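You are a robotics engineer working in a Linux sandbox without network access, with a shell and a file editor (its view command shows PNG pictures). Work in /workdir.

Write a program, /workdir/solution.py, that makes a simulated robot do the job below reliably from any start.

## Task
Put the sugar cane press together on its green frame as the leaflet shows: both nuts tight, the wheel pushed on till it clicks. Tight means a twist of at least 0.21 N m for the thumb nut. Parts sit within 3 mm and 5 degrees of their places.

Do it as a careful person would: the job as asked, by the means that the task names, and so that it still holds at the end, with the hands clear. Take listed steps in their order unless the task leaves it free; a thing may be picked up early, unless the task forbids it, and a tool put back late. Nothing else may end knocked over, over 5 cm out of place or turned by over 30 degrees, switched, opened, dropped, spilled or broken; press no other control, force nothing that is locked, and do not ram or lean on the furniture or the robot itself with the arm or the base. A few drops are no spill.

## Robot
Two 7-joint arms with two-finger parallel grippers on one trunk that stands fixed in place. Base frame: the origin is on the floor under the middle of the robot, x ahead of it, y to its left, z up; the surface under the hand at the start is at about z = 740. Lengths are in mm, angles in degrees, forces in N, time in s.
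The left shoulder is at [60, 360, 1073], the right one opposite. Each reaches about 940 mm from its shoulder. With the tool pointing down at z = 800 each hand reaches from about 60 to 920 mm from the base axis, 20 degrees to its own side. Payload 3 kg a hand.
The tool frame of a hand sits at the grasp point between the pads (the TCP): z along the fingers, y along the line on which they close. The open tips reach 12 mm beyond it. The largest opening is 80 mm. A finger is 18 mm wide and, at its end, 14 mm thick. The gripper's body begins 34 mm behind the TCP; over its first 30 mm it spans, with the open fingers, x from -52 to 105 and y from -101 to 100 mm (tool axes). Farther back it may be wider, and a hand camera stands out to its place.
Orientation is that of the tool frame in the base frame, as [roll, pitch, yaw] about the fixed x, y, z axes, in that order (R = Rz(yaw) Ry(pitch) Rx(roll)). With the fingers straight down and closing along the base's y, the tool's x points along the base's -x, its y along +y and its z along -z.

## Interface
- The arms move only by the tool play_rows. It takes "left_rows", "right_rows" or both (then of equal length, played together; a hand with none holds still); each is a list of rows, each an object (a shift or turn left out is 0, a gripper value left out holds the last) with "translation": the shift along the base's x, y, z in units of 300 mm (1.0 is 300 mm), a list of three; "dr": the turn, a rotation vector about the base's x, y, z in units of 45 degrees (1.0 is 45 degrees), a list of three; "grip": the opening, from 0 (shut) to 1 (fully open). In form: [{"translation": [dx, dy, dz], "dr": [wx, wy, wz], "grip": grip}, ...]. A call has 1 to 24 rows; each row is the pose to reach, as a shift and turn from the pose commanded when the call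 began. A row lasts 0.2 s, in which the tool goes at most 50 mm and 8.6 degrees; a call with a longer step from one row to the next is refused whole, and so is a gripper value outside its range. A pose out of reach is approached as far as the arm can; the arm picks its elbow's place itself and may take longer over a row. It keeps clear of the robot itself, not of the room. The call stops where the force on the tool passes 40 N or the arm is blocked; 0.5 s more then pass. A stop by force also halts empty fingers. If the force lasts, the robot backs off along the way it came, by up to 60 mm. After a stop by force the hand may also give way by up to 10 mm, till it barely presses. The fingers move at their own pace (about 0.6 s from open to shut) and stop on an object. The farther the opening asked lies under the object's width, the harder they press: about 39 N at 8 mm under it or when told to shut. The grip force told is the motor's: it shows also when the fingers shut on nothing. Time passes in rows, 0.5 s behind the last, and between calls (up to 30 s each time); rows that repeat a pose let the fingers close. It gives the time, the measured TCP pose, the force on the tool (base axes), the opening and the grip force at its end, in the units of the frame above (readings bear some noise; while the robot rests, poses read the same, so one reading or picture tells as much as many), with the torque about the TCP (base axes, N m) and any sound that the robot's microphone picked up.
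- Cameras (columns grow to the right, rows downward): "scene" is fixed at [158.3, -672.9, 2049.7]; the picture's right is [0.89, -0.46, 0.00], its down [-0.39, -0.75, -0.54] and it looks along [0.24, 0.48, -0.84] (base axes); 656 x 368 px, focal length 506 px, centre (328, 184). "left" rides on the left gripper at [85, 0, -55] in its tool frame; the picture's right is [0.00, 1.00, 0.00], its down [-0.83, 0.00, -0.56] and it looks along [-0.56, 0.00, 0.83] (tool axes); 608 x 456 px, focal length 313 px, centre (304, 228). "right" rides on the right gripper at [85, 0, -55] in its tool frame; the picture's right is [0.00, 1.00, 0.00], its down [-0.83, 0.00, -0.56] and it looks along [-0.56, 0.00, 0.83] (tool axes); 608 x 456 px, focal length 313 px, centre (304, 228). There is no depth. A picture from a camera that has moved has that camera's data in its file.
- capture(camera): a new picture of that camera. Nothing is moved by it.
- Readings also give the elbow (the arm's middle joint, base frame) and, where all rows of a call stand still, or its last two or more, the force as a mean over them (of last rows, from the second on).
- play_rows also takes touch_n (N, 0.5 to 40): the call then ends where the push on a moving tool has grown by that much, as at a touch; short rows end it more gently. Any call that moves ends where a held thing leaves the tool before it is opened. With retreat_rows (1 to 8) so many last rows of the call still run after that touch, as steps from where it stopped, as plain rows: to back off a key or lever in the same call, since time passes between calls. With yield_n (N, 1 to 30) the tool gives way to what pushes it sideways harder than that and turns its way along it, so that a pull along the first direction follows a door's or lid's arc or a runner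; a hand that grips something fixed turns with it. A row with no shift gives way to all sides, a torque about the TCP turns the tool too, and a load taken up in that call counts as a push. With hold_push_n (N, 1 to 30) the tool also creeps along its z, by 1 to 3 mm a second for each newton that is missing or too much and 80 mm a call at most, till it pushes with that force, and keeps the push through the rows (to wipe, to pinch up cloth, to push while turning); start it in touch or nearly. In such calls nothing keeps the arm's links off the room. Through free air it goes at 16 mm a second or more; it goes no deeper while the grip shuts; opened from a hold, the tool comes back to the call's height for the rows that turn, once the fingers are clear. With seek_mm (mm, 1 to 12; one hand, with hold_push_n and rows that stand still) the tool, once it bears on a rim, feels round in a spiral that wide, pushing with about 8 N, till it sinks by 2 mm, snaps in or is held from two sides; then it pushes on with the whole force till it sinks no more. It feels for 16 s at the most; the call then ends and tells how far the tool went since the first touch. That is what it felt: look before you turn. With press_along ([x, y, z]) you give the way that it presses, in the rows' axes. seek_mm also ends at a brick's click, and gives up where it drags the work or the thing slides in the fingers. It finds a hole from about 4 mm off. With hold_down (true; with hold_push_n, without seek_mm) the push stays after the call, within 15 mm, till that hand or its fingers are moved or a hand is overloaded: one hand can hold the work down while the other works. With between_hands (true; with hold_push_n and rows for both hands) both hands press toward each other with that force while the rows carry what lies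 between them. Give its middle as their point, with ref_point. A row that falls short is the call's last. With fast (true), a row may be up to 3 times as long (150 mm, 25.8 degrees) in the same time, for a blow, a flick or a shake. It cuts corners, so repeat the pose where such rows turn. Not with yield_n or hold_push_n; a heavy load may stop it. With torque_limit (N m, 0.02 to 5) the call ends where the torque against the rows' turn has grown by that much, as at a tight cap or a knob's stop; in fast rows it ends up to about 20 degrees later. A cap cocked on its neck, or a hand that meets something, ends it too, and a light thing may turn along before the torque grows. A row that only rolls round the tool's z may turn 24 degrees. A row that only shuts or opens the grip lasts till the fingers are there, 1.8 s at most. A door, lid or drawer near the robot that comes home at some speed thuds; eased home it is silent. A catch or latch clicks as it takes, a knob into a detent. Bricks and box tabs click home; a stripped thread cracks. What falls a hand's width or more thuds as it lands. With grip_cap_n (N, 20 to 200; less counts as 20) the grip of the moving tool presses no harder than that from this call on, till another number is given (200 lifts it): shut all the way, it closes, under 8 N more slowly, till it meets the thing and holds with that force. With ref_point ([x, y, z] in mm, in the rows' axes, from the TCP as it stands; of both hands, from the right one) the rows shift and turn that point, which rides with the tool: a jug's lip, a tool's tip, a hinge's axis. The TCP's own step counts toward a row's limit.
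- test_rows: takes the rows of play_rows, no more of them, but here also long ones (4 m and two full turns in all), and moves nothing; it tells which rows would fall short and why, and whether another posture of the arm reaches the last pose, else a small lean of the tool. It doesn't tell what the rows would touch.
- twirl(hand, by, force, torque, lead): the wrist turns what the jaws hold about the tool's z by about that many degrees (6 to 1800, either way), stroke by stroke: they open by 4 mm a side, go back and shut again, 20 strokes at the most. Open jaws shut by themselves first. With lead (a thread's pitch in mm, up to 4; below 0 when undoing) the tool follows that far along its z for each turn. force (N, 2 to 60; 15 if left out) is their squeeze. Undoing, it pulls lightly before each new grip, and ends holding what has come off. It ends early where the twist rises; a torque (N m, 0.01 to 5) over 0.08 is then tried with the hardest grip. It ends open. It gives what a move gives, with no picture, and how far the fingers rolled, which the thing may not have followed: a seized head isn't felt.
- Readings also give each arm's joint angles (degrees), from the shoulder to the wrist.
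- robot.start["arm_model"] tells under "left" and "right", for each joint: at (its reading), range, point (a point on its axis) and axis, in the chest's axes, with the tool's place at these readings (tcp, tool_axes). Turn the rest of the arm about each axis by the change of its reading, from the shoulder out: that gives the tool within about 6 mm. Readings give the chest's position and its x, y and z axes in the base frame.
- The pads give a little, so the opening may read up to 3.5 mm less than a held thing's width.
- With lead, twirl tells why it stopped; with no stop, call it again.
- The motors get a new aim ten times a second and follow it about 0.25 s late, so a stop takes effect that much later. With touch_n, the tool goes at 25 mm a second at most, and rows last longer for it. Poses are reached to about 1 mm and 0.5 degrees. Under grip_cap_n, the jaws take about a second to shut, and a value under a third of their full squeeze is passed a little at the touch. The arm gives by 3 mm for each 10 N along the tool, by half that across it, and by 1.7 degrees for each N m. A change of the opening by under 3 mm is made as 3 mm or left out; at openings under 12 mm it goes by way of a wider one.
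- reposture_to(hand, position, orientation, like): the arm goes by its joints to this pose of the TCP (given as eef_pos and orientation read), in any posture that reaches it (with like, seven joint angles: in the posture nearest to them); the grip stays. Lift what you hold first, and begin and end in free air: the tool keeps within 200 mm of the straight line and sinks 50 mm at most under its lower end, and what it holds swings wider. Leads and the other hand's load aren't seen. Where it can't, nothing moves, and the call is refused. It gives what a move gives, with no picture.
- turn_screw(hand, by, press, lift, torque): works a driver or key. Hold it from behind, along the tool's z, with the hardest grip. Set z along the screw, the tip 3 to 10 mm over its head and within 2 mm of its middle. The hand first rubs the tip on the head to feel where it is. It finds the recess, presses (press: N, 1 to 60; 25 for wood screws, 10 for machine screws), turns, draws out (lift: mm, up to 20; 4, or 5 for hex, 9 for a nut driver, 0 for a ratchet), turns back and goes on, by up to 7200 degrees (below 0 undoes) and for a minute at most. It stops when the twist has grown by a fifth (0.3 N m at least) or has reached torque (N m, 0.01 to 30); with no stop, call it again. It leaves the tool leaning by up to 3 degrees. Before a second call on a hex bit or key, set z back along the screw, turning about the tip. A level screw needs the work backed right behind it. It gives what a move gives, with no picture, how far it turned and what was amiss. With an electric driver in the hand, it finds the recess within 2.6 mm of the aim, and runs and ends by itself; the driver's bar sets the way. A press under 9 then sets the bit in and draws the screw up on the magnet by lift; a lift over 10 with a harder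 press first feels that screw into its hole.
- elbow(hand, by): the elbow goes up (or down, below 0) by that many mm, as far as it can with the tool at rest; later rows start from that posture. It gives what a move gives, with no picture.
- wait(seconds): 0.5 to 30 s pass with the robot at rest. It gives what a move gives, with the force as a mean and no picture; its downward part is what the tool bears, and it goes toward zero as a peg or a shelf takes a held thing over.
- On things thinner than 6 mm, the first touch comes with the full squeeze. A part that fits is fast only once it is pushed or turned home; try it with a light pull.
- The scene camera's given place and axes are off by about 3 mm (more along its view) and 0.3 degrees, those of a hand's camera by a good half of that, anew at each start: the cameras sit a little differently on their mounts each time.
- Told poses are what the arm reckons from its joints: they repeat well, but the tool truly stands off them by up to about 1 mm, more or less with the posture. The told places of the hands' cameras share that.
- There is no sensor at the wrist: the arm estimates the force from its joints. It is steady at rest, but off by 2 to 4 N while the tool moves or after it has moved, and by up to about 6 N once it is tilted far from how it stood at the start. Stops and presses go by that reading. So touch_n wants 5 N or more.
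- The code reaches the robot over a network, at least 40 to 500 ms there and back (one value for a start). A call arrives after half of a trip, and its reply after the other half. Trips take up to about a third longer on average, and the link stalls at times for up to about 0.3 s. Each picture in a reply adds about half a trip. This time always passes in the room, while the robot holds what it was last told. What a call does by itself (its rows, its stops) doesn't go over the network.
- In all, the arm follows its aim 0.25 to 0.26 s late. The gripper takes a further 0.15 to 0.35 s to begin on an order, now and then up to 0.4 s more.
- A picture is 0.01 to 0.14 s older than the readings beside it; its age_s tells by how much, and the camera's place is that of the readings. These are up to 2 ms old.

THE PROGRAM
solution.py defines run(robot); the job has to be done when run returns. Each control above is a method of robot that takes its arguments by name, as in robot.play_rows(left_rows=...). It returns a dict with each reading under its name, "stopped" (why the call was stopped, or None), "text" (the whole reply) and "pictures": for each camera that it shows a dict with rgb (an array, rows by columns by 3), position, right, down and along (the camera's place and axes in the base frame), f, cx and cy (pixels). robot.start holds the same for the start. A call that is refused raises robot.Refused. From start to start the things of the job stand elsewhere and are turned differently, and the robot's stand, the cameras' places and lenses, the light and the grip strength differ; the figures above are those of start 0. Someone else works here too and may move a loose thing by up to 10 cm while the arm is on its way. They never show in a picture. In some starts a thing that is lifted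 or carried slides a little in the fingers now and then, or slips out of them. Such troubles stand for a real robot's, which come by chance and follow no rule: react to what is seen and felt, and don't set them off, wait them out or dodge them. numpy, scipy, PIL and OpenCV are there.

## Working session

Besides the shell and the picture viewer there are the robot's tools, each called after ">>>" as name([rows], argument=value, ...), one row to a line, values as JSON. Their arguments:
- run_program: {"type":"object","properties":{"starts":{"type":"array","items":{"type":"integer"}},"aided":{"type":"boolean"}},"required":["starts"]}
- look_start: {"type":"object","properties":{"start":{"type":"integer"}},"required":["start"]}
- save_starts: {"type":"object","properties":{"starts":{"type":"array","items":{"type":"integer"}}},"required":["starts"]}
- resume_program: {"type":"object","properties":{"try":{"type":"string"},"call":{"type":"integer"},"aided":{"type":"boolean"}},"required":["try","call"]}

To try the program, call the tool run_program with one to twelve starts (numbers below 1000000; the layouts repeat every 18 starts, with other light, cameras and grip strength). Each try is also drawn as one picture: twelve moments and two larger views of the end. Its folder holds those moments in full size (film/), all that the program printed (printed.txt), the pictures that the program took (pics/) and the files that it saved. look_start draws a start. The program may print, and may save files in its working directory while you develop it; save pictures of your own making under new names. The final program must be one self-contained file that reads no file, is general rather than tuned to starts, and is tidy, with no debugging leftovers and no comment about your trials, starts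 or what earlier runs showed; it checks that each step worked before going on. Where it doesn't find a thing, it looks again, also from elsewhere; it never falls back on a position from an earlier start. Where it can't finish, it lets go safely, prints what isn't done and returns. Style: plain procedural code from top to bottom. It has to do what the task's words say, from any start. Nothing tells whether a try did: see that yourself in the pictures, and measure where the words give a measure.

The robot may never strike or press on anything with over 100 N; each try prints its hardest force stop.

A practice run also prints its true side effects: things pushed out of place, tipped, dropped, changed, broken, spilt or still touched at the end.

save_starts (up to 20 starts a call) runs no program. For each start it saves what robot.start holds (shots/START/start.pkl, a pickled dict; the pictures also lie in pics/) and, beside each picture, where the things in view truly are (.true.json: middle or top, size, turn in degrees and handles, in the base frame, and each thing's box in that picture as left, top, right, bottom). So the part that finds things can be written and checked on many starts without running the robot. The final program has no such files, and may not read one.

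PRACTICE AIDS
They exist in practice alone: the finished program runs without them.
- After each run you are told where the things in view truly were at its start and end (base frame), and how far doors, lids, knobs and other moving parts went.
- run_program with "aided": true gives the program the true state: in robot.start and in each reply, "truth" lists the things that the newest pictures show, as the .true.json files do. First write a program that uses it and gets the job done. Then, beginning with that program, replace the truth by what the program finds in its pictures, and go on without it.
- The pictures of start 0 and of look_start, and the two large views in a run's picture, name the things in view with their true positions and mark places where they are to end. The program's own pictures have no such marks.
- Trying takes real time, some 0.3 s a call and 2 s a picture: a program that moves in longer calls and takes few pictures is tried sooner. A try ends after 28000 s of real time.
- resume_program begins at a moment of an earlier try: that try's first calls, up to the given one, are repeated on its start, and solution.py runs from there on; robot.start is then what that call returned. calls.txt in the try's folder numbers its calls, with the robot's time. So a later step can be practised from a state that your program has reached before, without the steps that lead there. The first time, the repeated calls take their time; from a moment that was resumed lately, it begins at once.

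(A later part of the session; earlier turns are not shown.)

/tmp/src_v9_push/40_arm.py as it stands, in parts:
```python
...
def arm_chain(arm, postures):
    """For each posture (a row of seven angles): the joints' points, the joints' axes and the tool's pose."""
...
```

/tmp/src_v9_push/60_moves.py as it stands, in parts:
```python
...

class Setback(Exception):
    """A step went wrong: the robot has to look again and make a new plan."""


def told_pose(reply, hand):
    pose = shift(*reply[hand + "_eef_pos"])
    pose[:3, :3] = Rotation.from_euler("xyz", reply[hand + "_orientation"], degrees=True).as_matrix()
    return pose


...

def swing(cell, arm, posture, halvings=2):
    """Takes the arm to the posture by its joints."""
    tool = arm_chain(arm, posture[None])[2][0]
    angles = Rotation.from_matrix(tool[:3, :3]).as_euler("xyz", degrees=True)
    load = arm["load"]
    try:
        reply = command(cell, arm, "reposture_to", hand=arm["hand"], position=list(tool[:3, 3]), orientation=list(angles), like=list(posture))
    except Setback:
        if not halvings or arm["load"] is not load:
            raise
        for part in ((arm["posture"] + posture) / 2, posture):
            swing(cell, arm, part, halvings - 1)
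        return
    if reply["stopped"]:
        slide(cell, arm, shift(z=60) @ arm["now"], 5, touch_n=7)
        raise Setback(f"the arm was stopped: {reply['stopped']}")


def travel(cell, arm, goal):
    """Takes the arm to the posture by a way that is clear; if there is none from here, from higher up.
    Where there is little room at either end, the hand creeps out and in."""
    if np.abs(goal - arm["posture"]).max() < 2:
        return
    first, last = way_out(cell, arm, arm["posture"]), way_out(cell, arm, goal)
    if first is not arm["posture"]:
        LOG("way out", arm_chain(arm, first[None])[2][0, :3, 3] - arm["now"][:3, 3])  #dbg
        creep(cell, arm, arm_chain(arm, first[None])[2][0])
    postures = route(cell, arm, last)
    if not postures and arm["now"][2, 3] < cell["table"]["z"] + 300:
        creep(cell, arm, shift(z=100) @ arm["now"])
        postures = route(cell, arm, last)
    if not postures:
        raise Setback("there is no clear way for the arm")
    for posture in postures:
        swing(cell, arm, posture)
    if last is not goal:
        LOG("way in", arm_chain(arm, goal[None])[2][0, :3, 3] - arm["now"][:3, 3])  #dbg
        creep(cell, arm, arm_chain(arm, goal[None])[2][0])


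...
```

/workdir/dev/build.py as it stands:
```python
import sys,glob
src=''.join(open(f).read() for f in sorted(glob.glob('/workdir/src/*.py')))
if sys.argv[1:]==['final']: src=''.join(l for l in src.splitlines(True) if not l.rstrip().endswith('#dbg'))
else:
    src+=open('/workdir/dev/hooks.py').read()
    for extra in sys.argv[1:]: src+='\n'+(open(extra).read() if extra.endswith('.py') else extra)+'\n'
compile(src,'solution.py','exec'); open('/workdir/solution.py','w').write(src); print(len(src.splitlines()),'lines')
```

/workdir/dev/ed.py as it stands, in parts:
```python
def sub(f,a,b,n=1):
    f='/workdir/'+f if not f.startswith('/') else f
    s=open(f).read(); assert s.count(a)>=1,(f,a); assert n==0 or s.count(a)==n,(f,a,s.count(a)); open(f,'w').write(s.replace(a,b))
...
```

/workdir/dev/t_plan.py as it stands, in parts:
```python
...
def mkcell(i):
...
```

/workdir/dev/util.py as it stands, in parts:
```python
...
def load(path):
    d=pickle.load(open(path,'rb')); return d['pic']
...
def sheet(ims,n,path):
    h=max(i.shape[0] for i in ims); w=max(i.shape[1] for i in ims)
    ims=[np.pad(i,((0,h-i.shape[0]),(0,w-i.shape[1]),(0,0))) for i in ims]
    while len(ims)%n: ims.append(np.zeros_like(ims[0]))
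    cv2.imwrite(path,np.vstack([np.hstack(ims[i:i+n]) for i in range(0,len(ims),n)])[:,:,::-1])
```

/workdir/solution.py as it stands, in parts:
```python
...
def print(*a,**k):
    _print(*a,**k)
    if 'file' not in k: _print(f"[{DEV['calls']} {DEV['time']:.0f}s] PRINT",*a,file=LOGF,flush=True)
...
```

```bash
cd /workdir && cp /tmp/final_v2.py solution.py && cat > /tmp/ana.py <<'EOF'
import pickle,glob,numpy as np
np.set_printoptions(linewidth=220,suppress=True,precision=0)
R=[]
for f in sorted(glob.glob('/workdir/runs/039_*/swings.pkl')):
    rows=pickle.load(open(f,'rb'))
    for r in rows: r['dq']=np.abs(r['q1']-r['q0']).max(); r['L']=np.linalg.norm(np.diff(r['T'][:,:3,3],axis=0),axis=1).sum(); r['err']=np.abs(r['end']-r['q1']).max()
    ok=[r for r in rows if r['dt'] and r['bow']<100 and r['sink']<20]
    A=np.array([[1,r['dq']] for r in ok]); y=np.array([r['dt'] for r in ok]); w=np.ones(len(y))
    for _ in range(20): c=np.linalg.lstsq(A*w[:,None],y*w,rcond=None)[0]; w=1/np.sqrt(1+((y-A@c)/.1)**2)
    print(f,'t0 %.2f  deg/s %.1f'%(c[0],1/c[1]),'resid pct',np.percentile(y-A@c,[0,5,50,95,99,100])*1000)
    for r in rows: r['res']=r['dt']-c[0]-c[1]*r['dq']
    R+=rows
def show(r): print(f"dq{r['dq']:4.0f} L{r['L']:5.0f} bow{r['bow']:4.0f} sink{r['sink']:3.0f} self{r['selfgap']:3.0f} res{r['res']:6.2f} err{r['err']:4.0f}",(r['stopped'] or '')[:30])
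print('odd:'); [show(r) for r in sorted(R,key=lambda r:r['bow']) if abs(r['res'])>.35 or r['err']>2.5]
print('plain though bow>170, sink>35 or self<20:'); [show(r) for r in sorted(R,key=lambda r:r['bow']) if not(abs(r['res'])>.35 or r['err']>2.5) and (r['bow']>170 or r['sink']>35 or r['selfgap']<20)]
print(len(R),'dq pct',np.percentile([r['dq'] for r in R],[10,25,50,75,90]))
print([r['text'] for r in R if r['res']>1][0][-300:])
EOF
python /tmp/ana.py
```

```text
/workdir/runs/039_start1/swings.pkl t0 0.93  deg/s 43.0 resid pct [-148.  -94.    1.  248.  433.  856.]
/workdir/runs/039_start5/swings.pkl t0 0.82  deg/s 42.9 resid pct [-115.  -89.   -5.  199.  337.  806.]
odd:
dq  13 L   43 bow   1 sink  0 self 35 res  0.16 err   5 
dq  15 L   26 bow   1 sink  0 self 35 res -0.08 err   4 
dq  22 L   55 bow   1 sink  0 self 35 res -0.04 err   3 
dq  10 L   56 bow   1 sink  0 self 35 res  0.04 err   3 
dq  22 L  150 bow   1 sink  0 self 25 res  0.86 err   2 
dq  11 L   51 bow   1 sink  0 self 35 res  0.03 err   3 
dq  35 L   80 bow   2 sink  0 self 35 res  0.06 err   4 
dq  22 L   29 bow   2 sink  0 self 35 res -0.04 err   3 
dq  38 L   43 bow   2 sink  0 self 35 res -0.11 err   7 
dq  16 L  104 bow   2 sink  0 self 35 res  0.09 err   4 
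dq  11 L  123 bow   2 sink  0 self 35 res  0.71 err   1 
dq  62 L   92 bow   3 sink  0 self 35 res -0.06 err   4 
dq  13 L   96 bow   3 sink  0 self 35 res  0.08 err   6 
dq  36 L   89 bow   3 sink  0 self 35 res -0.05 err   7 
dq  22 L  110 bow   3 sink  0 self 35 res  0.17 err  10 
dq 273 L  164 bow   3 sink  0 self 35 res  0.04 err   4 
dq 109 L  108 bow   4 sink  0 self 35 res  0.03 err  11 
dq  33 L  123 bow   4 sink  0 self 35 res  0.01 err   3 
dq 185 L  228 bow   4 sink  0 self 35 res -0.03 err   7 
dq 232 L  233 bow   4 sink  0 self 35 res  0.07 err   3 
dq  34 L   38 bow   5 sink  0 self 35 res -0.02 err   4 
dq 203 L  166 bow   5 sink  0 self 35 res -0.06 err   5 
dq  47 L  143 bow   6 sink  0 self 35 res  0.09 err   8 
dq 100 L   61 bow   6 sink  4 self 35 res -0.06 err   4 
dq  62 L  129 bow   6 sink  0 self 35 res  0.03 err   4 
dq  16 L  166 bow   7 sink  0 self 35 res  0.81 err   0 
dq  43 L  124 bow   7 sink  0 self 35 res -0.12 err   5 
dq  86 L  179 bow   7 sink  0 self 35 res -0.02 err   3 
dq  64 L  125 bow   7 sink  2 self 35 res -0.02 err   3 
dq  58 L  206 bow   8 sink  0 self 35 res  0.01 err   3 
dq  41 L  128 bow   8 sink  0 self 35 res -0.08 err   3 
dq  94 L  148 bow   8 sink  0 self 12 res -0.01 err   3 
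dq  14 L  157 bow   8 sink  0 self 35 res  0.05 err   5 
dq 111 L  124 bow   8 sink  6 self 35 res  0.00 err   3 
dq 127 L  187 bow   8 sink  0 self 35 res -0.07 err  13 
dq  33 L  146 bow   9 sink  0 self 35 res  0.11 err   3 
dq  18 L  161 bow  10 sink  0 self 35 res  0.06 err   5 
dq  23 L  168 bow  11 sink  0 self 35 res  0.13 err   5 
dq 100 L  209 bow  12 sink  0 self 35 res  0.03 err   7 
dq 244 L  224 bow  13 sink  0 self 35 res -0.09 err   3 
dq 221 L  165 bow  14 sink  0 self 35 res  0.02 err   3 
dq  42 L   72 bow  15 sink  0 self 35 res  0.00 err   3 
dq  69 L  151 bow  15 sink 11 self 35 res  0.07 err   5 
dq  46 L  205 bow  16 sink  0 self 35 res  0.01 err   3 
dq 132 L   74 bow  16 sink  0 self 35 res  0.01 err   3 
dq  59 L  194 bow  16 sink  4 self 35 res -0.01 err   7 
dq  76 L  157 bow  17 sink  0 self 35 res  0.01 err   3 
dq  42 L  187 bow  18 sink  0 self 35 res  0.10 err   3 
dq  52 L  250 bow  18 sink  0 self 35 res -0.04 err   5 
dq 178 L  221 bow  20 sink  0 self 35 res  0.03 err   3 
dq  92 L  211 bow  21 sink  0 self 35 res -0.05 err   5 
dq  51 L  297 bow  21 sink  0 self 35 res -0.01 err   8 
dq 217 L  274 bow  23 sink  0 self 16 res  0.03 err   3 
dq  66 L  271 bow  24 sink  0 self 35 res -0.07 err   3 
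dq  44 L  336 bow  25 sink  0 self 18 res  0.15 err   5 
dq  48 L  209 bow  26 sink  6 self 35 res -0.04 err   4 
dq  30 L  375 bow  28 sink  0 self 35 res  0.08 err   6 
dq 106 L  287 bow  30 sink  0 self 35 res  0.01 err  10 
dq  53 L  335 bow  30 sink  0 self 35 res  0.15 err   5 
dq 133 L  346 bow  35 sink  5 self 35 res -0.02 err   3 
dq 240 L  254 bow  38 sink  0 self 35 res -0.11 err   3 
dq 101 L  226 bow  41 sink  0 self 35 res -0.07 err   5 
dq  79 L  190 bow  42 sink  9 self 32 res -0.05 err   7 
dq  65 L  393 bow  50 sink  0 self 35 res  0.35 err   1 
dq  48 L  357 bow  55 sink  0 self 35 res -0.05 err   5 
dq 103 L  626 bow  75 sink  0 self 24 res -0.12 err   8 
dq 283 L  404 bow 105 sink  0 self 35 res  0.27 err  15 
dq 209 L  394 bow 117 sink  0 self 35 res  0.01 err   4 
dq 103 L  656 bow 220 sink  0 self 35 res  0.57 err   2 
plain though bow>170, sink>35 or self<20:
dq  27 L   24 bow   0 sink  0 self 12 res -0.05 err   2 
dq  26 L   35 bow   0 sink  0 self 10 res -0.03 err   0 
dq   8 L   28 bow   1 sink  0 self 19 res -0.10 err   1 
dq  22 L   64 bow   1 sink  0 self 11 res  0.06 err   1 
dq   9 L   72 bow   1 sink  0 self 16 res  0.07 err   1 
dq   9 L   55 bow   1 sink  0 self 16 res -0.04 err   1 
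dq  25 L   82 bow   2 sink  0 self 14 res -0.01 err   2 
dq  10 L   80 bow   2 sink  0 self 15 res -0.05 err   0 
dq  12 L   75 bow   2 sink  0 self 16 res -0.00 err   2 
dq  22 L  100 bow   3 sink  0 self 16 res -0.03 err   2 
dq  12 L  123 bow   3 sink  0 self  9 res  0.10 err   1 
dq  16 L   38 bow   3 sink  0 self 11 res  0.19 err   0 
dq  29 L   98 bow   5 sink  0 self 18 res  0.29 err   1 
dq  30 L  149 bow   7 sink  0 self 16 res -0.02 err   1 
dq  39 L  179 bow  11 sink  0 self  9 res -0.03 err   1 
dq  37 L  194 bow  12 sink  0 self 19 res  0.12 err   1 
dq 216 L  247 bow  16 sink  2 self 17 res -0.05 err   0 
dq 194 L  127 bow  17 sink  0 self 17 res  0.06 err   1 
dq  49 L  185 bow  20 sink  0 self 12 res -0.07 err   1 
dq  47 L  117 bow  22 sink  0 self 18 res  0.28 err   1 
dq  71 L  171 bow  41 sink  0 self 10 res  0.33 err   2 
dq  88 L  411 bow  56 sink 42 self 35 res  0.04 err   2 
dq 120 L  341 bow  57 sink 14 self 12 res -0.02 err   2 
dq  57 L  458 bow  82 sink  0 self 17 res  0.26 err   0 
dq 114 L  550 bow 189 sink  0 self 35 res  0.01 err   1 
dq 195 L  705 bow 213 sink  0 self 17 res -0.07 err   1 
340 dq pct [ 11.  22.  42.  74. 128.]Traceback (most recent call last):
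  File "/tmp/ana.py", line 17, in <module>
    print([r['text'] for r in R if r['res']>1][0][-300:])
          ~~~~~~~~~~~~~~~~~~~~~~~~~~~~~~~~~~~~^^^
IndexError: list index out of range
```

```bash
cd /workdir && python - <<'EOF'
exec(open('dev/ed.py').read())
sub('src/60_moves.py','''def swing(cell, arm, posture, halvings=2):
    """Takes the arm to the posture by its joints."""
''','''def straight_steps(arm, begin, end):
    """Postures that split a move of the joints into steps on which the hand goes nearly straight.
    On a wide arc the robot would choose a way of its own, which may not be clear."""
    tools = arm_chain(arm, np.linspace(begin, end, 9))[2]
    on_hand = np.c_[[0 * X, 100 * X, -150 * Z], np.ones(3)].T
    if np.linalg.norm((tools - np.linspace(tools[0], tools[-1], 9)) @ on_hand, axis=1).max() < MOST_BOW:
        return [end]
    return straight_steps(arm, begin, (begin + end) / 2) + straight_steps(arm, (begin + end) / 2, end)


def swing(cell, arm, posture, halvings=2):
    """Takes the arm to the posture by its joints."""
''')
sub('src/60_moves.py','''    for posture in postures:
        swing(cell, arm, posture)
''','''    for begin, end in zip([arm["posture"], *postures], postures):
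        for posture in straight_steps(arm, begin, end):
            swing(cell, arm, posture)
''')
sub('src/60_moves.py','''class Setback(Exception):''','''MOST_BOW = 30


class Setback(Exception):''')
EOF
cat > /tmp/tsteps.py <<'EOF'
exec(open('/workdir/dev/t_plan.py').read().split("if __name__")[0])
np.set_printoptions(linewidth=220,suppress=True,precision=0)
cell=mkcell(5); L,R=cell['arms']['left'],cell['arms']['right']
for arm,a,b in ((L,[61.6,67,15,61.6,-9.7,41.4,-23.4],L['home']),(L,[15,42,28,83,94,43,108],[48,-8,13,145,-111,69,-38]),(R,[30,21,-54,156,-124,-20,-160],[20,-7,8,116,1,71,-62]),(R,[4,-39,-4,121,-3,98,0],[61,50,16,73,-15,58,49])):
    s=straight_steps(arm,np.array(a,float),np.array(b,float)); print(len(s),np.abs(np.diff([a,*s],axis=0)).max(1))
rows=sum((pickle.load(open(f,'rb')) for f in glob.glob('/workdir/runs/039_*/swings.pkl')),[])
print(np.bincount([len(straight_steps(cell['arms'][r['hand']],r['q0'],r['q1'])) for r in rows]))
pickle.dump({h:dict(a) for h,a in cell['arms'].items()},open('/workdir/dev/arms5.pkl','wb'))
EOF
python /tmp/tsteps.py; cat > dev/x_167.py <<'EOF'
def run(robot):
    s=robot.start; arms=pickle.load(open('/workdir/dev/arms5.pkl','rb')); arm=arms['left']
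    cell=dict(robot=robot,arms=arms,clicks=0); arm.update(posture=np.array(s['left_joint angles']),now=told_pose(s,'left'))
    print('from',s['left_eef_pos'],arm['posture'],'width',s['left_gripper_width'],s['stopped'])
    for q in straight_steps(arm,arm['posture'],arm['home']):
        swing(cell,arm,q); print('at',arm['now'][:3,3],'off line',np.abs(arm['posture']-q).max().round(1))
EOF
python - <<'EOF'
import pickle,base64
s=open('/workdir/dev/x_167.py').read().replace("pickle.load(open('/workdir/dev/arms5.pkl','rb'))","pickle.loads(bytes.fromhex('%s'))"%open('/workdir/dev/arms5.pkl','rb').read().hex())
open('/tmp/x_167b.py','w').write(s)
EOF
python dev/build.py /tmp/x_167b.py
```

```text
4 [26. 26. 26. 26.]
8 [26. 26. 26. 26. 26. 26. 26. 26.]
4 [31. 31. 31. 31.]
4 [22. 22. 22. 22.]
[  0 229  76   8  23   3   0   0   1]
2118 lines
```

>>> resume_program(try="037_start167", call=367)

```text
start 167: the program ran to its end; ended at 765 s after 4 calls; force stops 0; side effects: none; picture: runs/040_start167/film.png
truly, at the start (base frame, mm): juice pan middle [420.0, 91.0, 755.0], turned 80.0 degrees; strainer middle [393.0, 272.0, 758.0], turned -120.0 degrees; plain roller middle [551.0, 170.0, 776.0], turned -85.0 degrees; drive roller middle [630.0, 164.0, 776.0], turned -85.0 degrees; bronze bearing middle [633.0, -302.0, 764.0], turned -149.0 degrees; nylon bearing middle [329.0, -67.0, 755.0], turned -133.0 degrees; bronze bearing middle [547.0, -282.0, 764.0], turned 90.0 degrees; nylon bearing middle [349.0, -174.0, 755.0], turned 92.0 degrees; finger guard middle [789.0, -504.0, 753.0], turned 73.0 degrees; top plate middle [315.0, -411.0, 754.0], turned -96.0 degrees; thumb nut middle [312.0, -9.0, 748.0], turned -50.0 degrees; thumb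 nut middle [318.0, -293.0, 748.0], turned 3.0 degrees; hand wheel middle [473.0, -451.0, 772.0], turned -48.0 degrees
truly, at the end (base frame, mm): juice pan middle [479.0, -110.0, 767.0], turned 90.0 degrees; strainer middle [478.0, -110.0, 774.0], turned -90.0 degrees; plain roller middle [515.0, -93.0, 825.0], turned 180.0 degrees; drive roller middle [515.0, -108.0, 877.0], turned -103.0 degrees; bronze bearing middle [515.0, -174.0, 851.0], turned -89.0 degrees; nylon bearing middle [515.0, -47.0, 890.0], turned -89.0 degrees; bronze bearing middle [515.0, -48.0, 851.0], turned 90.0 degrees; nylon bearing middle [515.0, -173.0, 890.0], turned 90.0 degrees; finger guard middle [461.0, -111.0, 852.0], turned -90.0 degrees; top plate middle [314.0, -412.0, 754.0], turned -96.0 degrees; thumb nut middle [312.0, -9.0, 748.0], turned -50.0 degrees; thumb nut middle [318.0, -293.0, 748.0], turned 3.0 degrees; hand wheel middle [473.0, -451.0, 772.0], turned -48.0 degrees
from [314.9, -410.3, 799.3] [ 60.5  64.6  16.1  63.2 -10.1  40.  -23.6] width 0.0 stopped in row 5 (left hand): the held thing left the tool; the commanded pose is now the measured one
at [ 535.  -240.7  985.4] off line 0.3
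at [ 629.6   30.4 1148.6] off line 1.7
at [ 562.5  298.5 1260.6] off line 0.2
at [ 379.7  469.2 1300.2] off line 0.4
```

```bash
cd /workdir && python dev/build.py final && cp solution.py /tmp/final_v3.py && wc solution.py && python -m py_compile solution.py && diff /tmp/final_v2.py /tmp/final_v3.py; grep -n "dbg\|open(\|pickle\|truth" solution.py | head
```

```text
2004 lines
  2004  14216 109668 solution.py
1378a1379,1381
> MOST_BOW = 30
> 
> 
1448a1452,1461
> def straight_steps(arm, begin, end):
>     """Postures that split a move of the joints into steps on which the hand goes nearly straight.
>     On a wide arc the robot would choose a way of its own, which may not be clear."""
>     tools = arm_chain(arm, np.linspace(begin, end, 9))[2]
>     on_hand = np.c_[[0 * X, 100 * X, -150 * Z], np.ones(3)].T
>     if np.linalg.norm((tools - np.linspace(tools[0], tools[-1], 9)) @ on_hand, axis=1).max() < MOST_BOW:
>         return [end]
>     return straight_steps(arm, begin, (begin + end) / 2) + straight_steps(arm, (begin + end) / 2, end)
> 
> 
1481,1482c1494,1496
<     for posture in postures:
<         swing(cell, arm, posture)
---
>     for begin, end in zip([arm["posture"], *postures], postures):
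>         for posture in straight_steps(arm, begin, end):
>             swing(cell, arm, posture)
```

>>> run_program(starts=[168,169,170,171,172,173])

```text
start 168: the program ran to its end; ended at 1396 s after 534 calls; force stops 0; side effects: none; picture: runs/041_start168/film.png
truly, at the start (base frame, mm): juice pan middle [338.0, 119.0, 755.0], turned 42.0 degrees; strainer middle [336.0, 380.0, 758.0], turned -73.0 degrees; plain roller middle [467.0, 261.0, 776.0], turned -90.0 degrees; drive roller middle [545.0, 248.0, 776.0], turned -90.0 degrees; bronze bearing middle [440.0, -225.0, 764.0], turned -9.0 degrees; nylon bearing middle [630.0, -231.0, 755.0], turned 121.0 degrees; bronze bearing middle [625.0, -68.0, 764.0], turned -94.0 degrees; nylon bearing middle [294.0, -116.0, 755.0], turned -122.0 degrees; finger guard middle [696.0, -501.0, 772.0], turned 110.0 degrees; top plate middle [322.0, -383.0, 754.0], turned -92.0 degrees; thumb nut middle [375.0, -81.0, 748.0], turned 94.0 degrees; thumb nut middle [571.0, -204.0, 748.0], turned 132.0 degrees; hand wheel middle [452.0, -367.0, 772.0], turned -81.0 degrees; leaflet middle [795.0, -77.0, 873.0], turned -82.0 degrees; roller rest middle [506.0, 245.0, 759.0], turned -90.0 degrees; guard stand middle [674.0, -397.0, 754.0], turned -67.0 degrees
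truly, at the end (base frame, mm): juice pan middle [479.0, -60.0, 767.0], turned 90.0 degrees; strainer middle [479.0, -61.0, 774.0], turned -90.0 degrees; plain roller middle [514.0, -44.0, 825.0], turned 180.0 degrees; drive roller middle [515.0, -56.0, 877.0], turned 11.0 degrees; bronze bearing middle [515.0, -123.0, 851.0], turned -90.0 degrees; nylon bearing middle [515.0, -123.0, 890.0], turned 90.0 degrees; finger guard middle [462.0, -60.0, 852.0], turned -90.0 degrees; top plate middle [515.0, -61.0, 919.0], turned -90.0 degrees; thumb nut middle [489.0, 3.0, 921.0], turned 29.0 degrees; thumb nut middle [541.0, -123.0, 921.0], turned -130.0 degrees; hand wheel middle [516.0, -176.0, 874.0], turned 1.0 degrees
Setback: the plain roller is out of the fingers.
Setback: the nut is not where it was.
Setback: the nut is out of the fingers.
All parts of the press are in their places.

start 169: the program ran to its end; ended at 1459 s after 579 calls; force stops 0; side effects: none; picture: runs/041_start169/film.png
truly, at the start (base frame, mm): juice pan middle [419.0, 188.0, 755.0], turned -118.0 degrees; strainer middle [439.0, 430.0, 758.0], turned -2.0 degrees; plain roller middle [586.0, 297.0, 776.0], turned -98.0 degrees; drive roller middle [661.0, 273.0, 776.0], turned -98.0 degrees; bronze bearing middle [583.0, 146.0, 764.0], turned -96.0 degrees; nylon bearing middle [602.0, -155.0, 755.0], turned 93.0 degrees; bronze bearing middle [420.0, -80.0, 764.0], turned -118.0 degrees; nylon bearing middle [353.0, 73.0, 755.0], turned 134.0 degrees; finger guard middle [749.0, -152.0, 753.0], turned 120.0 degrees; top plate middle [359.0, -369.0, 754.0], turned -88.0 degrees; thumb nut middle [475.0, -178.0, 748.0], turned 94.0 degrees; thumb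 nut middle [339.0, -54.0, 748.0], turned 68.0 degrees; hand wheel middle [540.0, -324.0, 772.0], turned -80.0 degrees; roller rest middle [622.0, 275.0, 759.0], turned -98.0 degrees; leaflet middle [846.0, 124.0, 873.0], turned -87.0 degrees; guard stand middle [682.0, -216.0, 754.0], turned -87.0 degrees
truly, at the end (base frame, mm): juice pan middle [531.0, -10.0, 767.0], turned 90.0 degrees; strainer middle [529.0, -9.0, 774.0], turned -90.0 degrees; plain roller middle [565.0, 6.0, 825.0], turned 180.0 degrees; drive roller middle [565.0, -6.0, 877.0], turned -179.0 degrees; bronze bearing middle [565.0, 53.0, 851.0], turned -90.0 degrees; nylon bearing middle [565.0, -74.0, 890.0], turned 91.0 degrees; bronze bearing middle [565.0, -73.0, 851.0], turned -90.0 degrees; nylon bearing middle [565.0, 53.0, 890.0], turned 90.0 degrees; finger guard middle [511.0, -9.0, 852.0], turned -90.0 degrees; top plate middle [565.0, -10.0, 919.0], turned -90.0 degrees; thumb nut middle [539.0, 53.0, 921.0], turned 146.0 degrees; thumb nut middle [591.0, -73.0, 921.0], turned 35.0 degrees; hand wheel middle [567.0, -126.0, 874.0], turned 1.0 degrees
Setback: the bronze bearing is out of the fingers.
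Setback: the bronze bearing could not be fitted from where it lay.
Setback: the nylon bearing is not where it was.
All parts of the press are in their places.

start 170: the program ran to its end; ended at 1218 s after 473 calls; force stops 0; side effects: none; picture: runs/041_start170/film.png
truly, at the start (base frame, mm): juice pan middle [498.0, 270.0, 755.0], turned 1.0 degrees; strainer middle [562.0, 455.0, 758.0], turned -96.0 degrees; plain roller middle [635.0, 291.0, 776.0], turned -87.0 degrees; drive roller middle [714.0, 283.0, 776.0], turned -87.0 degrees; bronze bearing middle [441.0, -54.0, 764.0], turned -86.0 degrees; nylon bearing middle [517.0, -186.0, 755.0], turned 111.0 degrees; bronze bearing middle [667.0, -151.0, 764.0], turned -160.0 degrees; nylon bearing middle [438.0, -132.0, 755.0], turned -25.0 degrees; finger guard middle [792.0, -261.0, 796.0], turned -173.0 degrees; top plate middle [432.0, -378.0, 754.0], turned -81.0 degrees; thumb nut middle [435.0, 72.0, 748.0], turned -60.0 degrees; thumb nut middle [433.0, -194.0, 748.0], turned -18.0 degrees; hand wheel middle [581.0, -384.0, 772.0], turned 89.0 degrees; roller rest middle [675.0, 278.0, 759.0], turned -87.0 degrees
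truly, at the end (base frame, mm): juice pan middle [580.0, -9.0, 767.0], turned -90.0 degrees; strainer middle [580.0, -11.0, 774.0], turned -90.0 degrees; plain roller middle [615.0, 7.0, 825.0], turned 180.0 degrees; drive roller middle [615.0, -6.0, 877.0], turned -180.0 degrees; bronze bearing middle [615.0, 53.0, 851.0], turned 90.0 degrees; nylon bearing middle [615.0, 53.0, 890.0], turned 91.0 degrees; bronze bearing middle [615.0, -73.0, 851.0], turned -90.0 degrees; nylon bearing middle [615.0, -73.0, 890.0], turned -90.0 degrees; finger guard middle [561.0, -10.0, 852.0], turned -90.0 degrees; top plate middle [615.0, -11.0, 919.0], turned -90.0 degrees; thumb nut middle [589.0, 53.0, 921.0], turned -56.0 degrees; thumb nut middle [641.0, -73.0, 921.0], turned -70.0 degrees; hand wheel middle [616.0, -126.0, 874.0], turned 1.0 degrees
All parts of the press are in their places.

start 171: the program ran to its end; ended at 1256 s after 521 calls; force stops 0; side effects: none; picture: runs/041_start171/film.png
truly, at the start (base frame, mm): juice pan middle [419.0, 323.0, 755.0], turned 101.0 degrees; strainer middle [465.0, 551.0, 758.0], turned -9.0 degrees; plain roller middle [567.0, 353.0, 776.0], turned -83.0 degrees; drive roller middle [646.0, 350.0, 776.0], turned -83.0 degrees; bronze bearing middle [530.0, -93.0, 764.0], turned 6.0 degrees; nylon bearing middle [619.0, -93.0, 755.0], turned -150.0 degrees; bronze bearing middle [357.0, -278.0, 764.0], turned -74.0 degrees; nylon bearing middle [349.0, 176.0, 755.0], turned -163.0 degrees; finger guard middle [759.0, -192.0, 760.0], turned 94.0 degrees; top plate middle [401.0, -138.0, 754.0], turned -111.0 degrees; thumb nut middle [394.0, 60.0, 748.0], turned -91.0 degrees; thumb nut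 middle [718.0, 14.0, 748.0], turned -4.0 degrees; hand wheel middle [495.0, -335.0, 772.0], turned -5.0 degrees; roller rest middle [608.0, 342.0, 759.0], turned -83.0 degrees; guard stand middle [650.0, -240.0, 754.0], turned -90.0 degrees
truly, at the end (base frame, mm): juice pan middle [529.0, 90.0, 767.0], turned 90.0 degrees; strainer middle [529.0, 91.0, 774.0], turned -90.0 degrees; plain roller middle [565.0, 107.0, 825.0], turned -180.0 degrees; drive roller middle [565.0, 94.0, 877.0], turned 180.0 degrees; bronze bearing middle [565.0, 154.0, 851.0], turned -90.0 degrees; nylon bearing middle [565.0, 153.0, 890.0], turned -90.0 degrees; bronze bearing middle [565.0, 27.0, 851.0], turned -90.0 degrees; nylon bearing middle [565.0, 27.0, 890.0], turned 90.0 degrees; finger guard middle [512.0, 91.0, 852.0], turned -90.0 degrees; top plate middle [566.0, 90.0, 919.0], turned -90.0 degrees; thumb nut middle [591.0, 27.0, 921.0], turned -96.0 degrees; thumb nut middle [539.0, 153.0, 921.0], turned 37.0 degrees; hand wheel middle [564.0, -26.0, 874.0], turned 1.0 degrees
Setback: the pan is not where it was.
All parts of the press are in their places.

start 172: the program ran to its end; ended at 1157 s after 500 calls; force stops 0; side effects: none; picture: runs/041_start172/film.png
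truly, at the start (base frame, mm): juice pan middle [422.0, 228.0, 755.0], turned -170.0 degrees; strainer middle [444.0, 444.0, 758.0], turned 22.0 degrees; plain roller middle [582.0, 359.0, 776.0], turned -89.0 degrees; drive roller middle [661.0, 348.0, 776.0], turned -89.0 degrees; bronze bearing middle [350.0, -70.0, 764.0], turned 157.0 degrees; nylon bearing middle [393.0, -127.0, 755.0], turned 15.0 degrees; bronze bearing middle [347.0, 70.0, 764.0], turned -23.0 degrees; nylon bearing middle [548.0, -113.0, 755.0], turned 0.0 degrees; finger guard middle [626.0, -101.0, 753.0], turned -72.0 degrees; top plate middle [356.0, -346.0, 754.0], turned -86.0 degrees; thumb nut middle [373.0, -214.0, 748.0], turned 55.0 degrees; thumb nut middle [672.0, 118.0, 748.0], turned -106.0 degrees; hand wheel middle [507.0, -290.0, 772.0], turned -90.0 degrees; roller rest middle [622.0, 344.0, 759.0], turned -89.0 degrees; guard stand middle [650.0, -290.0, 754.0], turned -90.0 degrees; leaflet middle [857.0, 15.0, 873.0], turned -80.0 degrees
truly, at the end (base frame, mm): juice pan middle [530.0, 40.0, 767.0], turned 89.0 degrees; strainer middle [529.0, 41.0, 774.0], turned -91.0 degrees; plain roller middle [565.0, 56.0, 825.0], turned 180.0 degrees; drive roller middle [566.0, 44.0, 877.0], turned -180.0 degrees; bronze bearing middle [565.0, -23.0, 851.0], turned 90.0 degrees; bronze bearing middle [565.0, 103.0, 851.0], turned 90.0 degrees; nylon bearing middle [565.0, -23.0, 890.0], turned -90.0 degrees; finger guard middle [511.0, 41.0, 852.0], turned -90.0 degrees; top plate middle [565.0, 41.0, 919.0], turned -90.0 degrees; thumb nut middle [591.0, -23.0, 921.0], turned 57.0 degrees; thumb nut middle [539.0, 103.0, 921.0], turned -26.0 degrees; hand wheel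 middle [566.0, -76.0, 874.0], turned 0.0 degrees
Setback: the wheel is not where it was.
All parts of the press are in their places.

start 173: the program ran to its end; ended at 1186 s after 492 calls; force stops 0; side effects: none; picture: runs/041_start173/film.png
truly, at the start (base frame, mm): juice pan middle [390.0, 97.0, 755.0], turned 47.0 degrees; strainer middle [408.0, 293.0, 758.0], turned -74.0 degrees; plain roller middle [557.0, 265.0, 776.0], turned -75.0 degrees; drive roller middle [636.0, 272.0, 776.0], turned -75.0 degrees; bronze bearing middle [428.0, -220.0, 764.0], turned 76.0 degrees; nylon bearing middle [347.0, -107.0, 755.0], turned 105.0 degrees; bronze bearing middle [348.0, -321.0, 764.0], turned -81.0 degrees; nylon bearing middle [515.0, -189.0, 755.0], turned 160.0 degrees; finger guard middle [793.0, -475.0, 753.0], turned 51.0 degrees; top plate middle [363.0, -445.0, 754.0], turned -98.0 degrees; thumb nut middle [622.0, -256.0, 748.0], turned -46.0 degrees; thumb nut middle [560.0, 93.0, 748.0], turned 131.0 degrees; hand wheel middle [518.0, -397.0, 772.0], turned -60.0 degrees; leaflet middle [797.0, -137.0, 873.0], turned -91.0 degrees; roller rest middle [599.0, 260.0, 759.0], turned -75.0 degrees; guard stand middle [650.0, -390.0, 754.0], turned -90.0 degrees
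truly, at the end (base frame, mm): juice pan middle [529.0, -60.0, 767.0], turned 90.0 degrees; strainer middle [529.0, -59.0, 774.0], turned -90.0 degrees; plain roller middle [565.0, -44.0, 825.0], turned 180.0 degrees; drive roller middle [566.0, -56.0, 877.0], turned 1.0 degrees; bronze bearing middle [565.0, 3.0, 851.0], turned 90.0 degrees; nylon bearing middle [565.0, 3.0, 890.0], turned -90.0 degrees; bronze bearing middle [565.0, -123.0, 851.0], turned -90.0 degrees; nylon bearing middle [565.0, -123.0, 890.0], turned 90.0 degrees; finger guard middle [511.0, -60.0, 852.0], turned -90.0 degrees; top plate middle [566.0, -61.0, 919.0], turned -90.0 degrees; thumb nut middle [591.0, -123.0, 921.0], turned -109.0 degrees; thumb nut middle [539.0, 3.0, 921.0], turned 125.0 degrees; hand wheel middle [566.0, -176.0, 874.0], turned 172.0 degrees
All parts of the press are in their places.
```

```bash
cd /workdir && cmp solution.py /tmp/final_v3.py && echo same; ls runs | tail -8; cat dev/v_seated.py; ls runs/041_start168; cat runs/041_start168/printed.txt; tail -5 runs/041_start168/calls.txt | cut -c1-400
```

```text
same
039_start5
040_start167
041_start168
041_start169
041_start170
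041_start171
041_start172
041_start173
# python dev/v_seated.py RUN:x:y ... -> the pictures taken right after the gear-side bronze and nylon bearings were let go of
import glob,json,cv2,numpy as np,sys
sys.path.insert(0,'/workdir/dev')
from util import sheet
ims=[]
for arg in sys.argv[1:]:
    run,x,y=arg.split(':'); rows=[]
    for f in sorted(glob.glob(f'/workdir/runs/{run}/pics/*.json'))[3:]:
        d=json.load(open(f)); along,down,right=(np.array(d[k]) for k in ('along','down','right'))
        ax=-.56*along-.83*down; az=.83*along-.56*down
        tcp=np.array(d['position'])-85*ax+55*az
        rows.append((f,tcp+50*az-(float(x),float(y)+63,741)))
    for height in (122,155):
        hits=[f for f,p in rows if np.linalg.norm(p[:2])<12 and abs(p[2]-height)<13]
        pick=[f for f in hits]
        print(run,height,[h.split('/')[-1] for h in hits])
        f=hits[-1]; im=cv2.imread(f.replace('.json','.png'))[::-1,::-1,::-1]; im=(255*(im/255.)**.7).astype(np.uint8)
        im=cv2.resize(im,None,fx=.75,fy=.75,interpolation=cv2.INTER_AREA).copy(); cv2.putText(im,run[-3:]+' '+f.split('/')[-1][:3],(5,18),0,.6,(255,255,0),2); ims.append(im)
sheet(ims,4,'/tmp/a.png')
calls.txt
film
film.png
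pics
printed.txt
solution.py
Setback: the plain roller is out of the fingers.
Setback: the nut is not where it was.
Setback: the nut is out of the fingers.
All parts of the press are in their places.
530 1389.0 s play_rows
531 1389.3 s capture
532 1391.6 s play_rows
533 1393.7 s reposture_to
534 1395.7 s reposture_to
```

View /workdir/runs/041_start168/film.png

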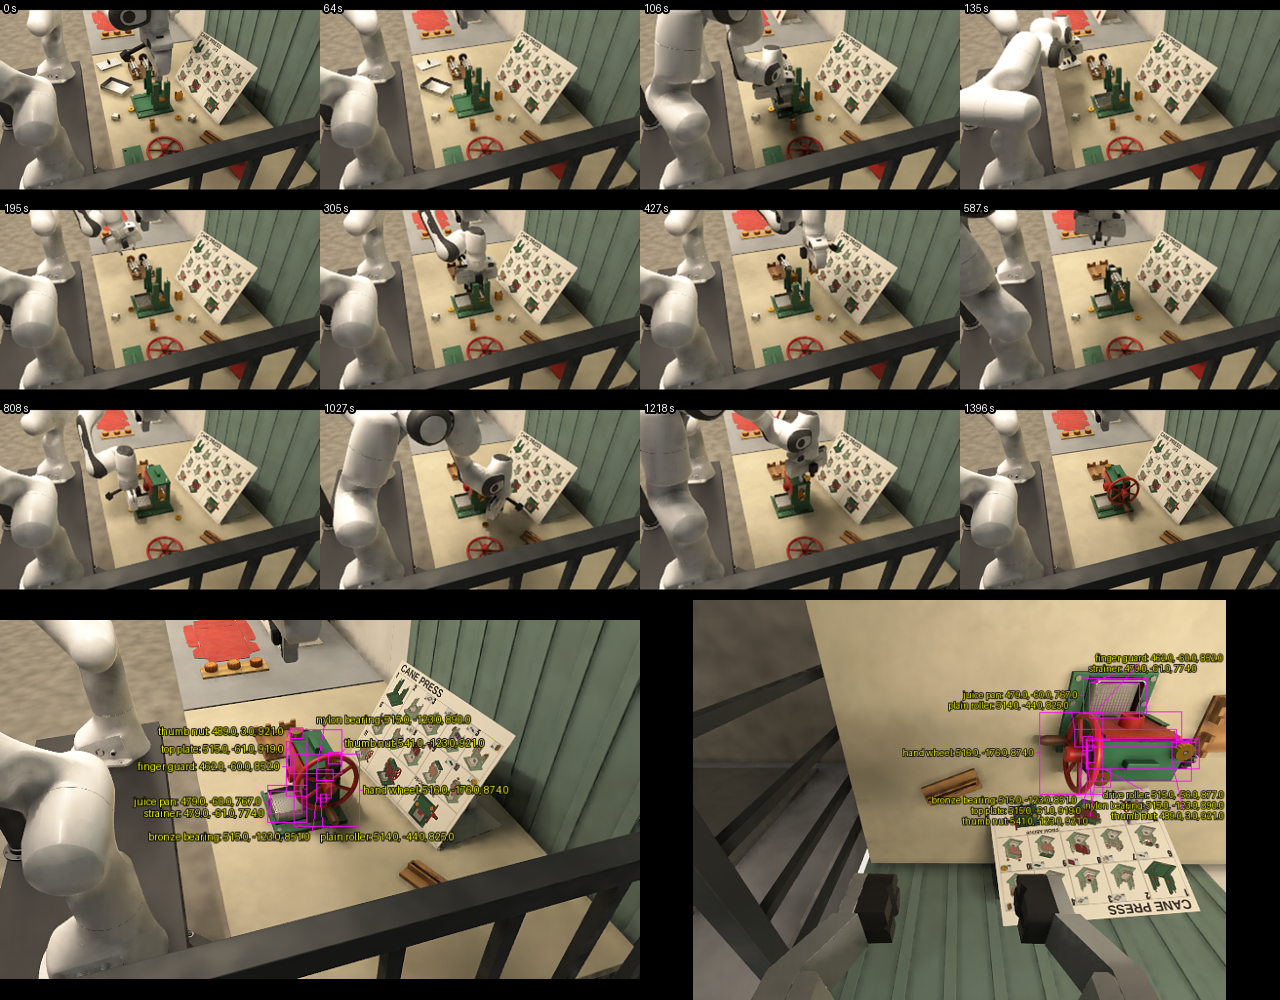

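```bash
cd /workdir && python dev/v_seated.py 041_start168:515:-60 041_start172:565:40
```

```text
041_start168 122 ['207_right.json']
041_start168 155 ['200_right.json', '302_right.json']
041_start172 122 ['195_left.json']
041_start172 155 ['190_left.json', '286_left.json', '288_left.json']
```

View /tmp/a.png

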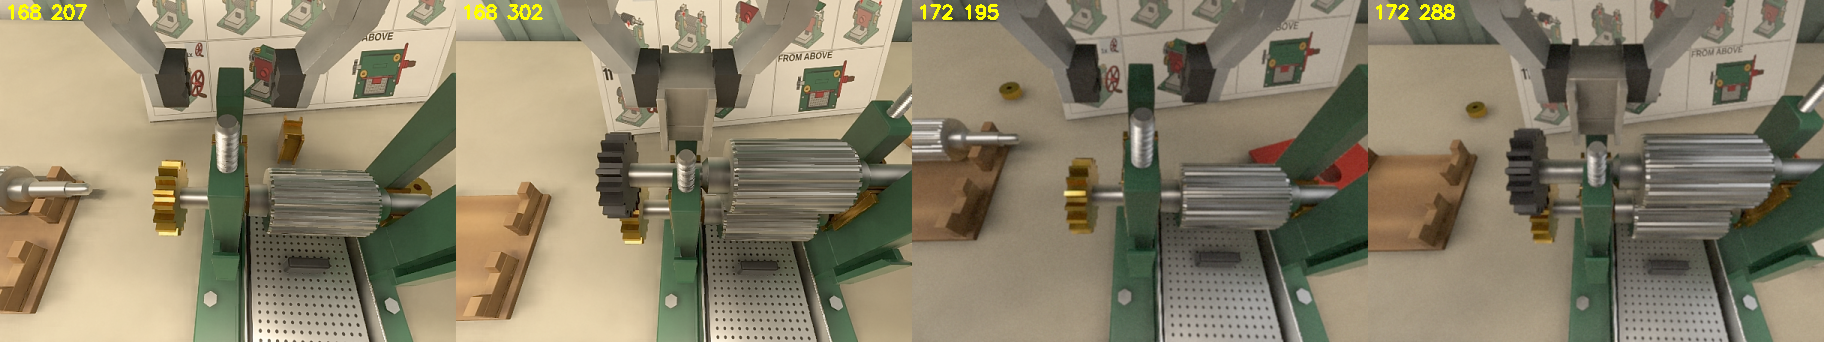

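```bash
cd /workdir && ls runs/041_start168/pics | grep png | awk -F_ '$1>=298 && $1<=345' | tr '\n' ' '; echo; ls runs/041_start172/pics | grep png | awk -F_ '$1>=284 && $1<=330' | tr '\n' ' '; echo; cat dev/cs.py
```

```text
299_right.png 302_right.png 307_right.png 314_right.png 316_right.png 320_right.png 331_right.png 333_right.png 336_right.png 341_right.png 
286_left.png 288_left.png 293_left.png 299_right.png 301_right.png 306_right.png 313_right.png 316_right.png 322_right.png 327_right.png 329_right.png 
# contact sheet of a run's own pictures: python dev/cs.py RUN cols scale call...
import sys,glob,os,cv2,numpy as np
sys.path.insert(0,'/workdir/dev')
from util import sheet
R=glob.glob(f'/workdir/runs/{sys.argv[1]}*')[0]+'/'; n=int(sys.argv[2]); sc=float(sys.argv[3])
caps=[int(l.split()[0]) for l in open(R+'calls.txt') if 'capture' in l]
fs=sorted([f for f in glob.glob(R+'pics/*.png') if not os.path.basename(f).startswith('000')],key=lambda f:int(os.path.basename(f).split('_')[0]))
ims=[]
for k in sys.argv[4:]:
    im=cv2.imread(fs[caps.index(int(k))])[::-1,::-1,::-1]; im=(255*(im/255.)**.7).astype(np.uint8)
    im=cv2.resize(im,None,fx=sc,fy=sc,interpolation=cv2.INTER_CUBIC).copy(); cv2.putText(im,k,(5,18),0,.6,(255,255,0),2); ims.append(im)
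sheet(ims,n,'/tmp/a.png')
```

```bash
cd /workdir && python - <<'E'
import cv2,numpy as np,sys
sys.path.insert(0,'dev')
from util import sheet
ims=[]
for f in ['runs/041_start168/pics/307_right.png','runs/041_start172/pics/293_left.png']:
    im=cv2.imread(f)[::-1,::-1,::-1]; im=(255*(im/255.)**.7).astype(np.uint8).copy(); cv2.putText(im,f[14:17],(5,18),0,.6,(255,255,0),2); ims.append(im)
sheet(ims,2,'/tmp/a.png')
E
```

```text
(no output)
```

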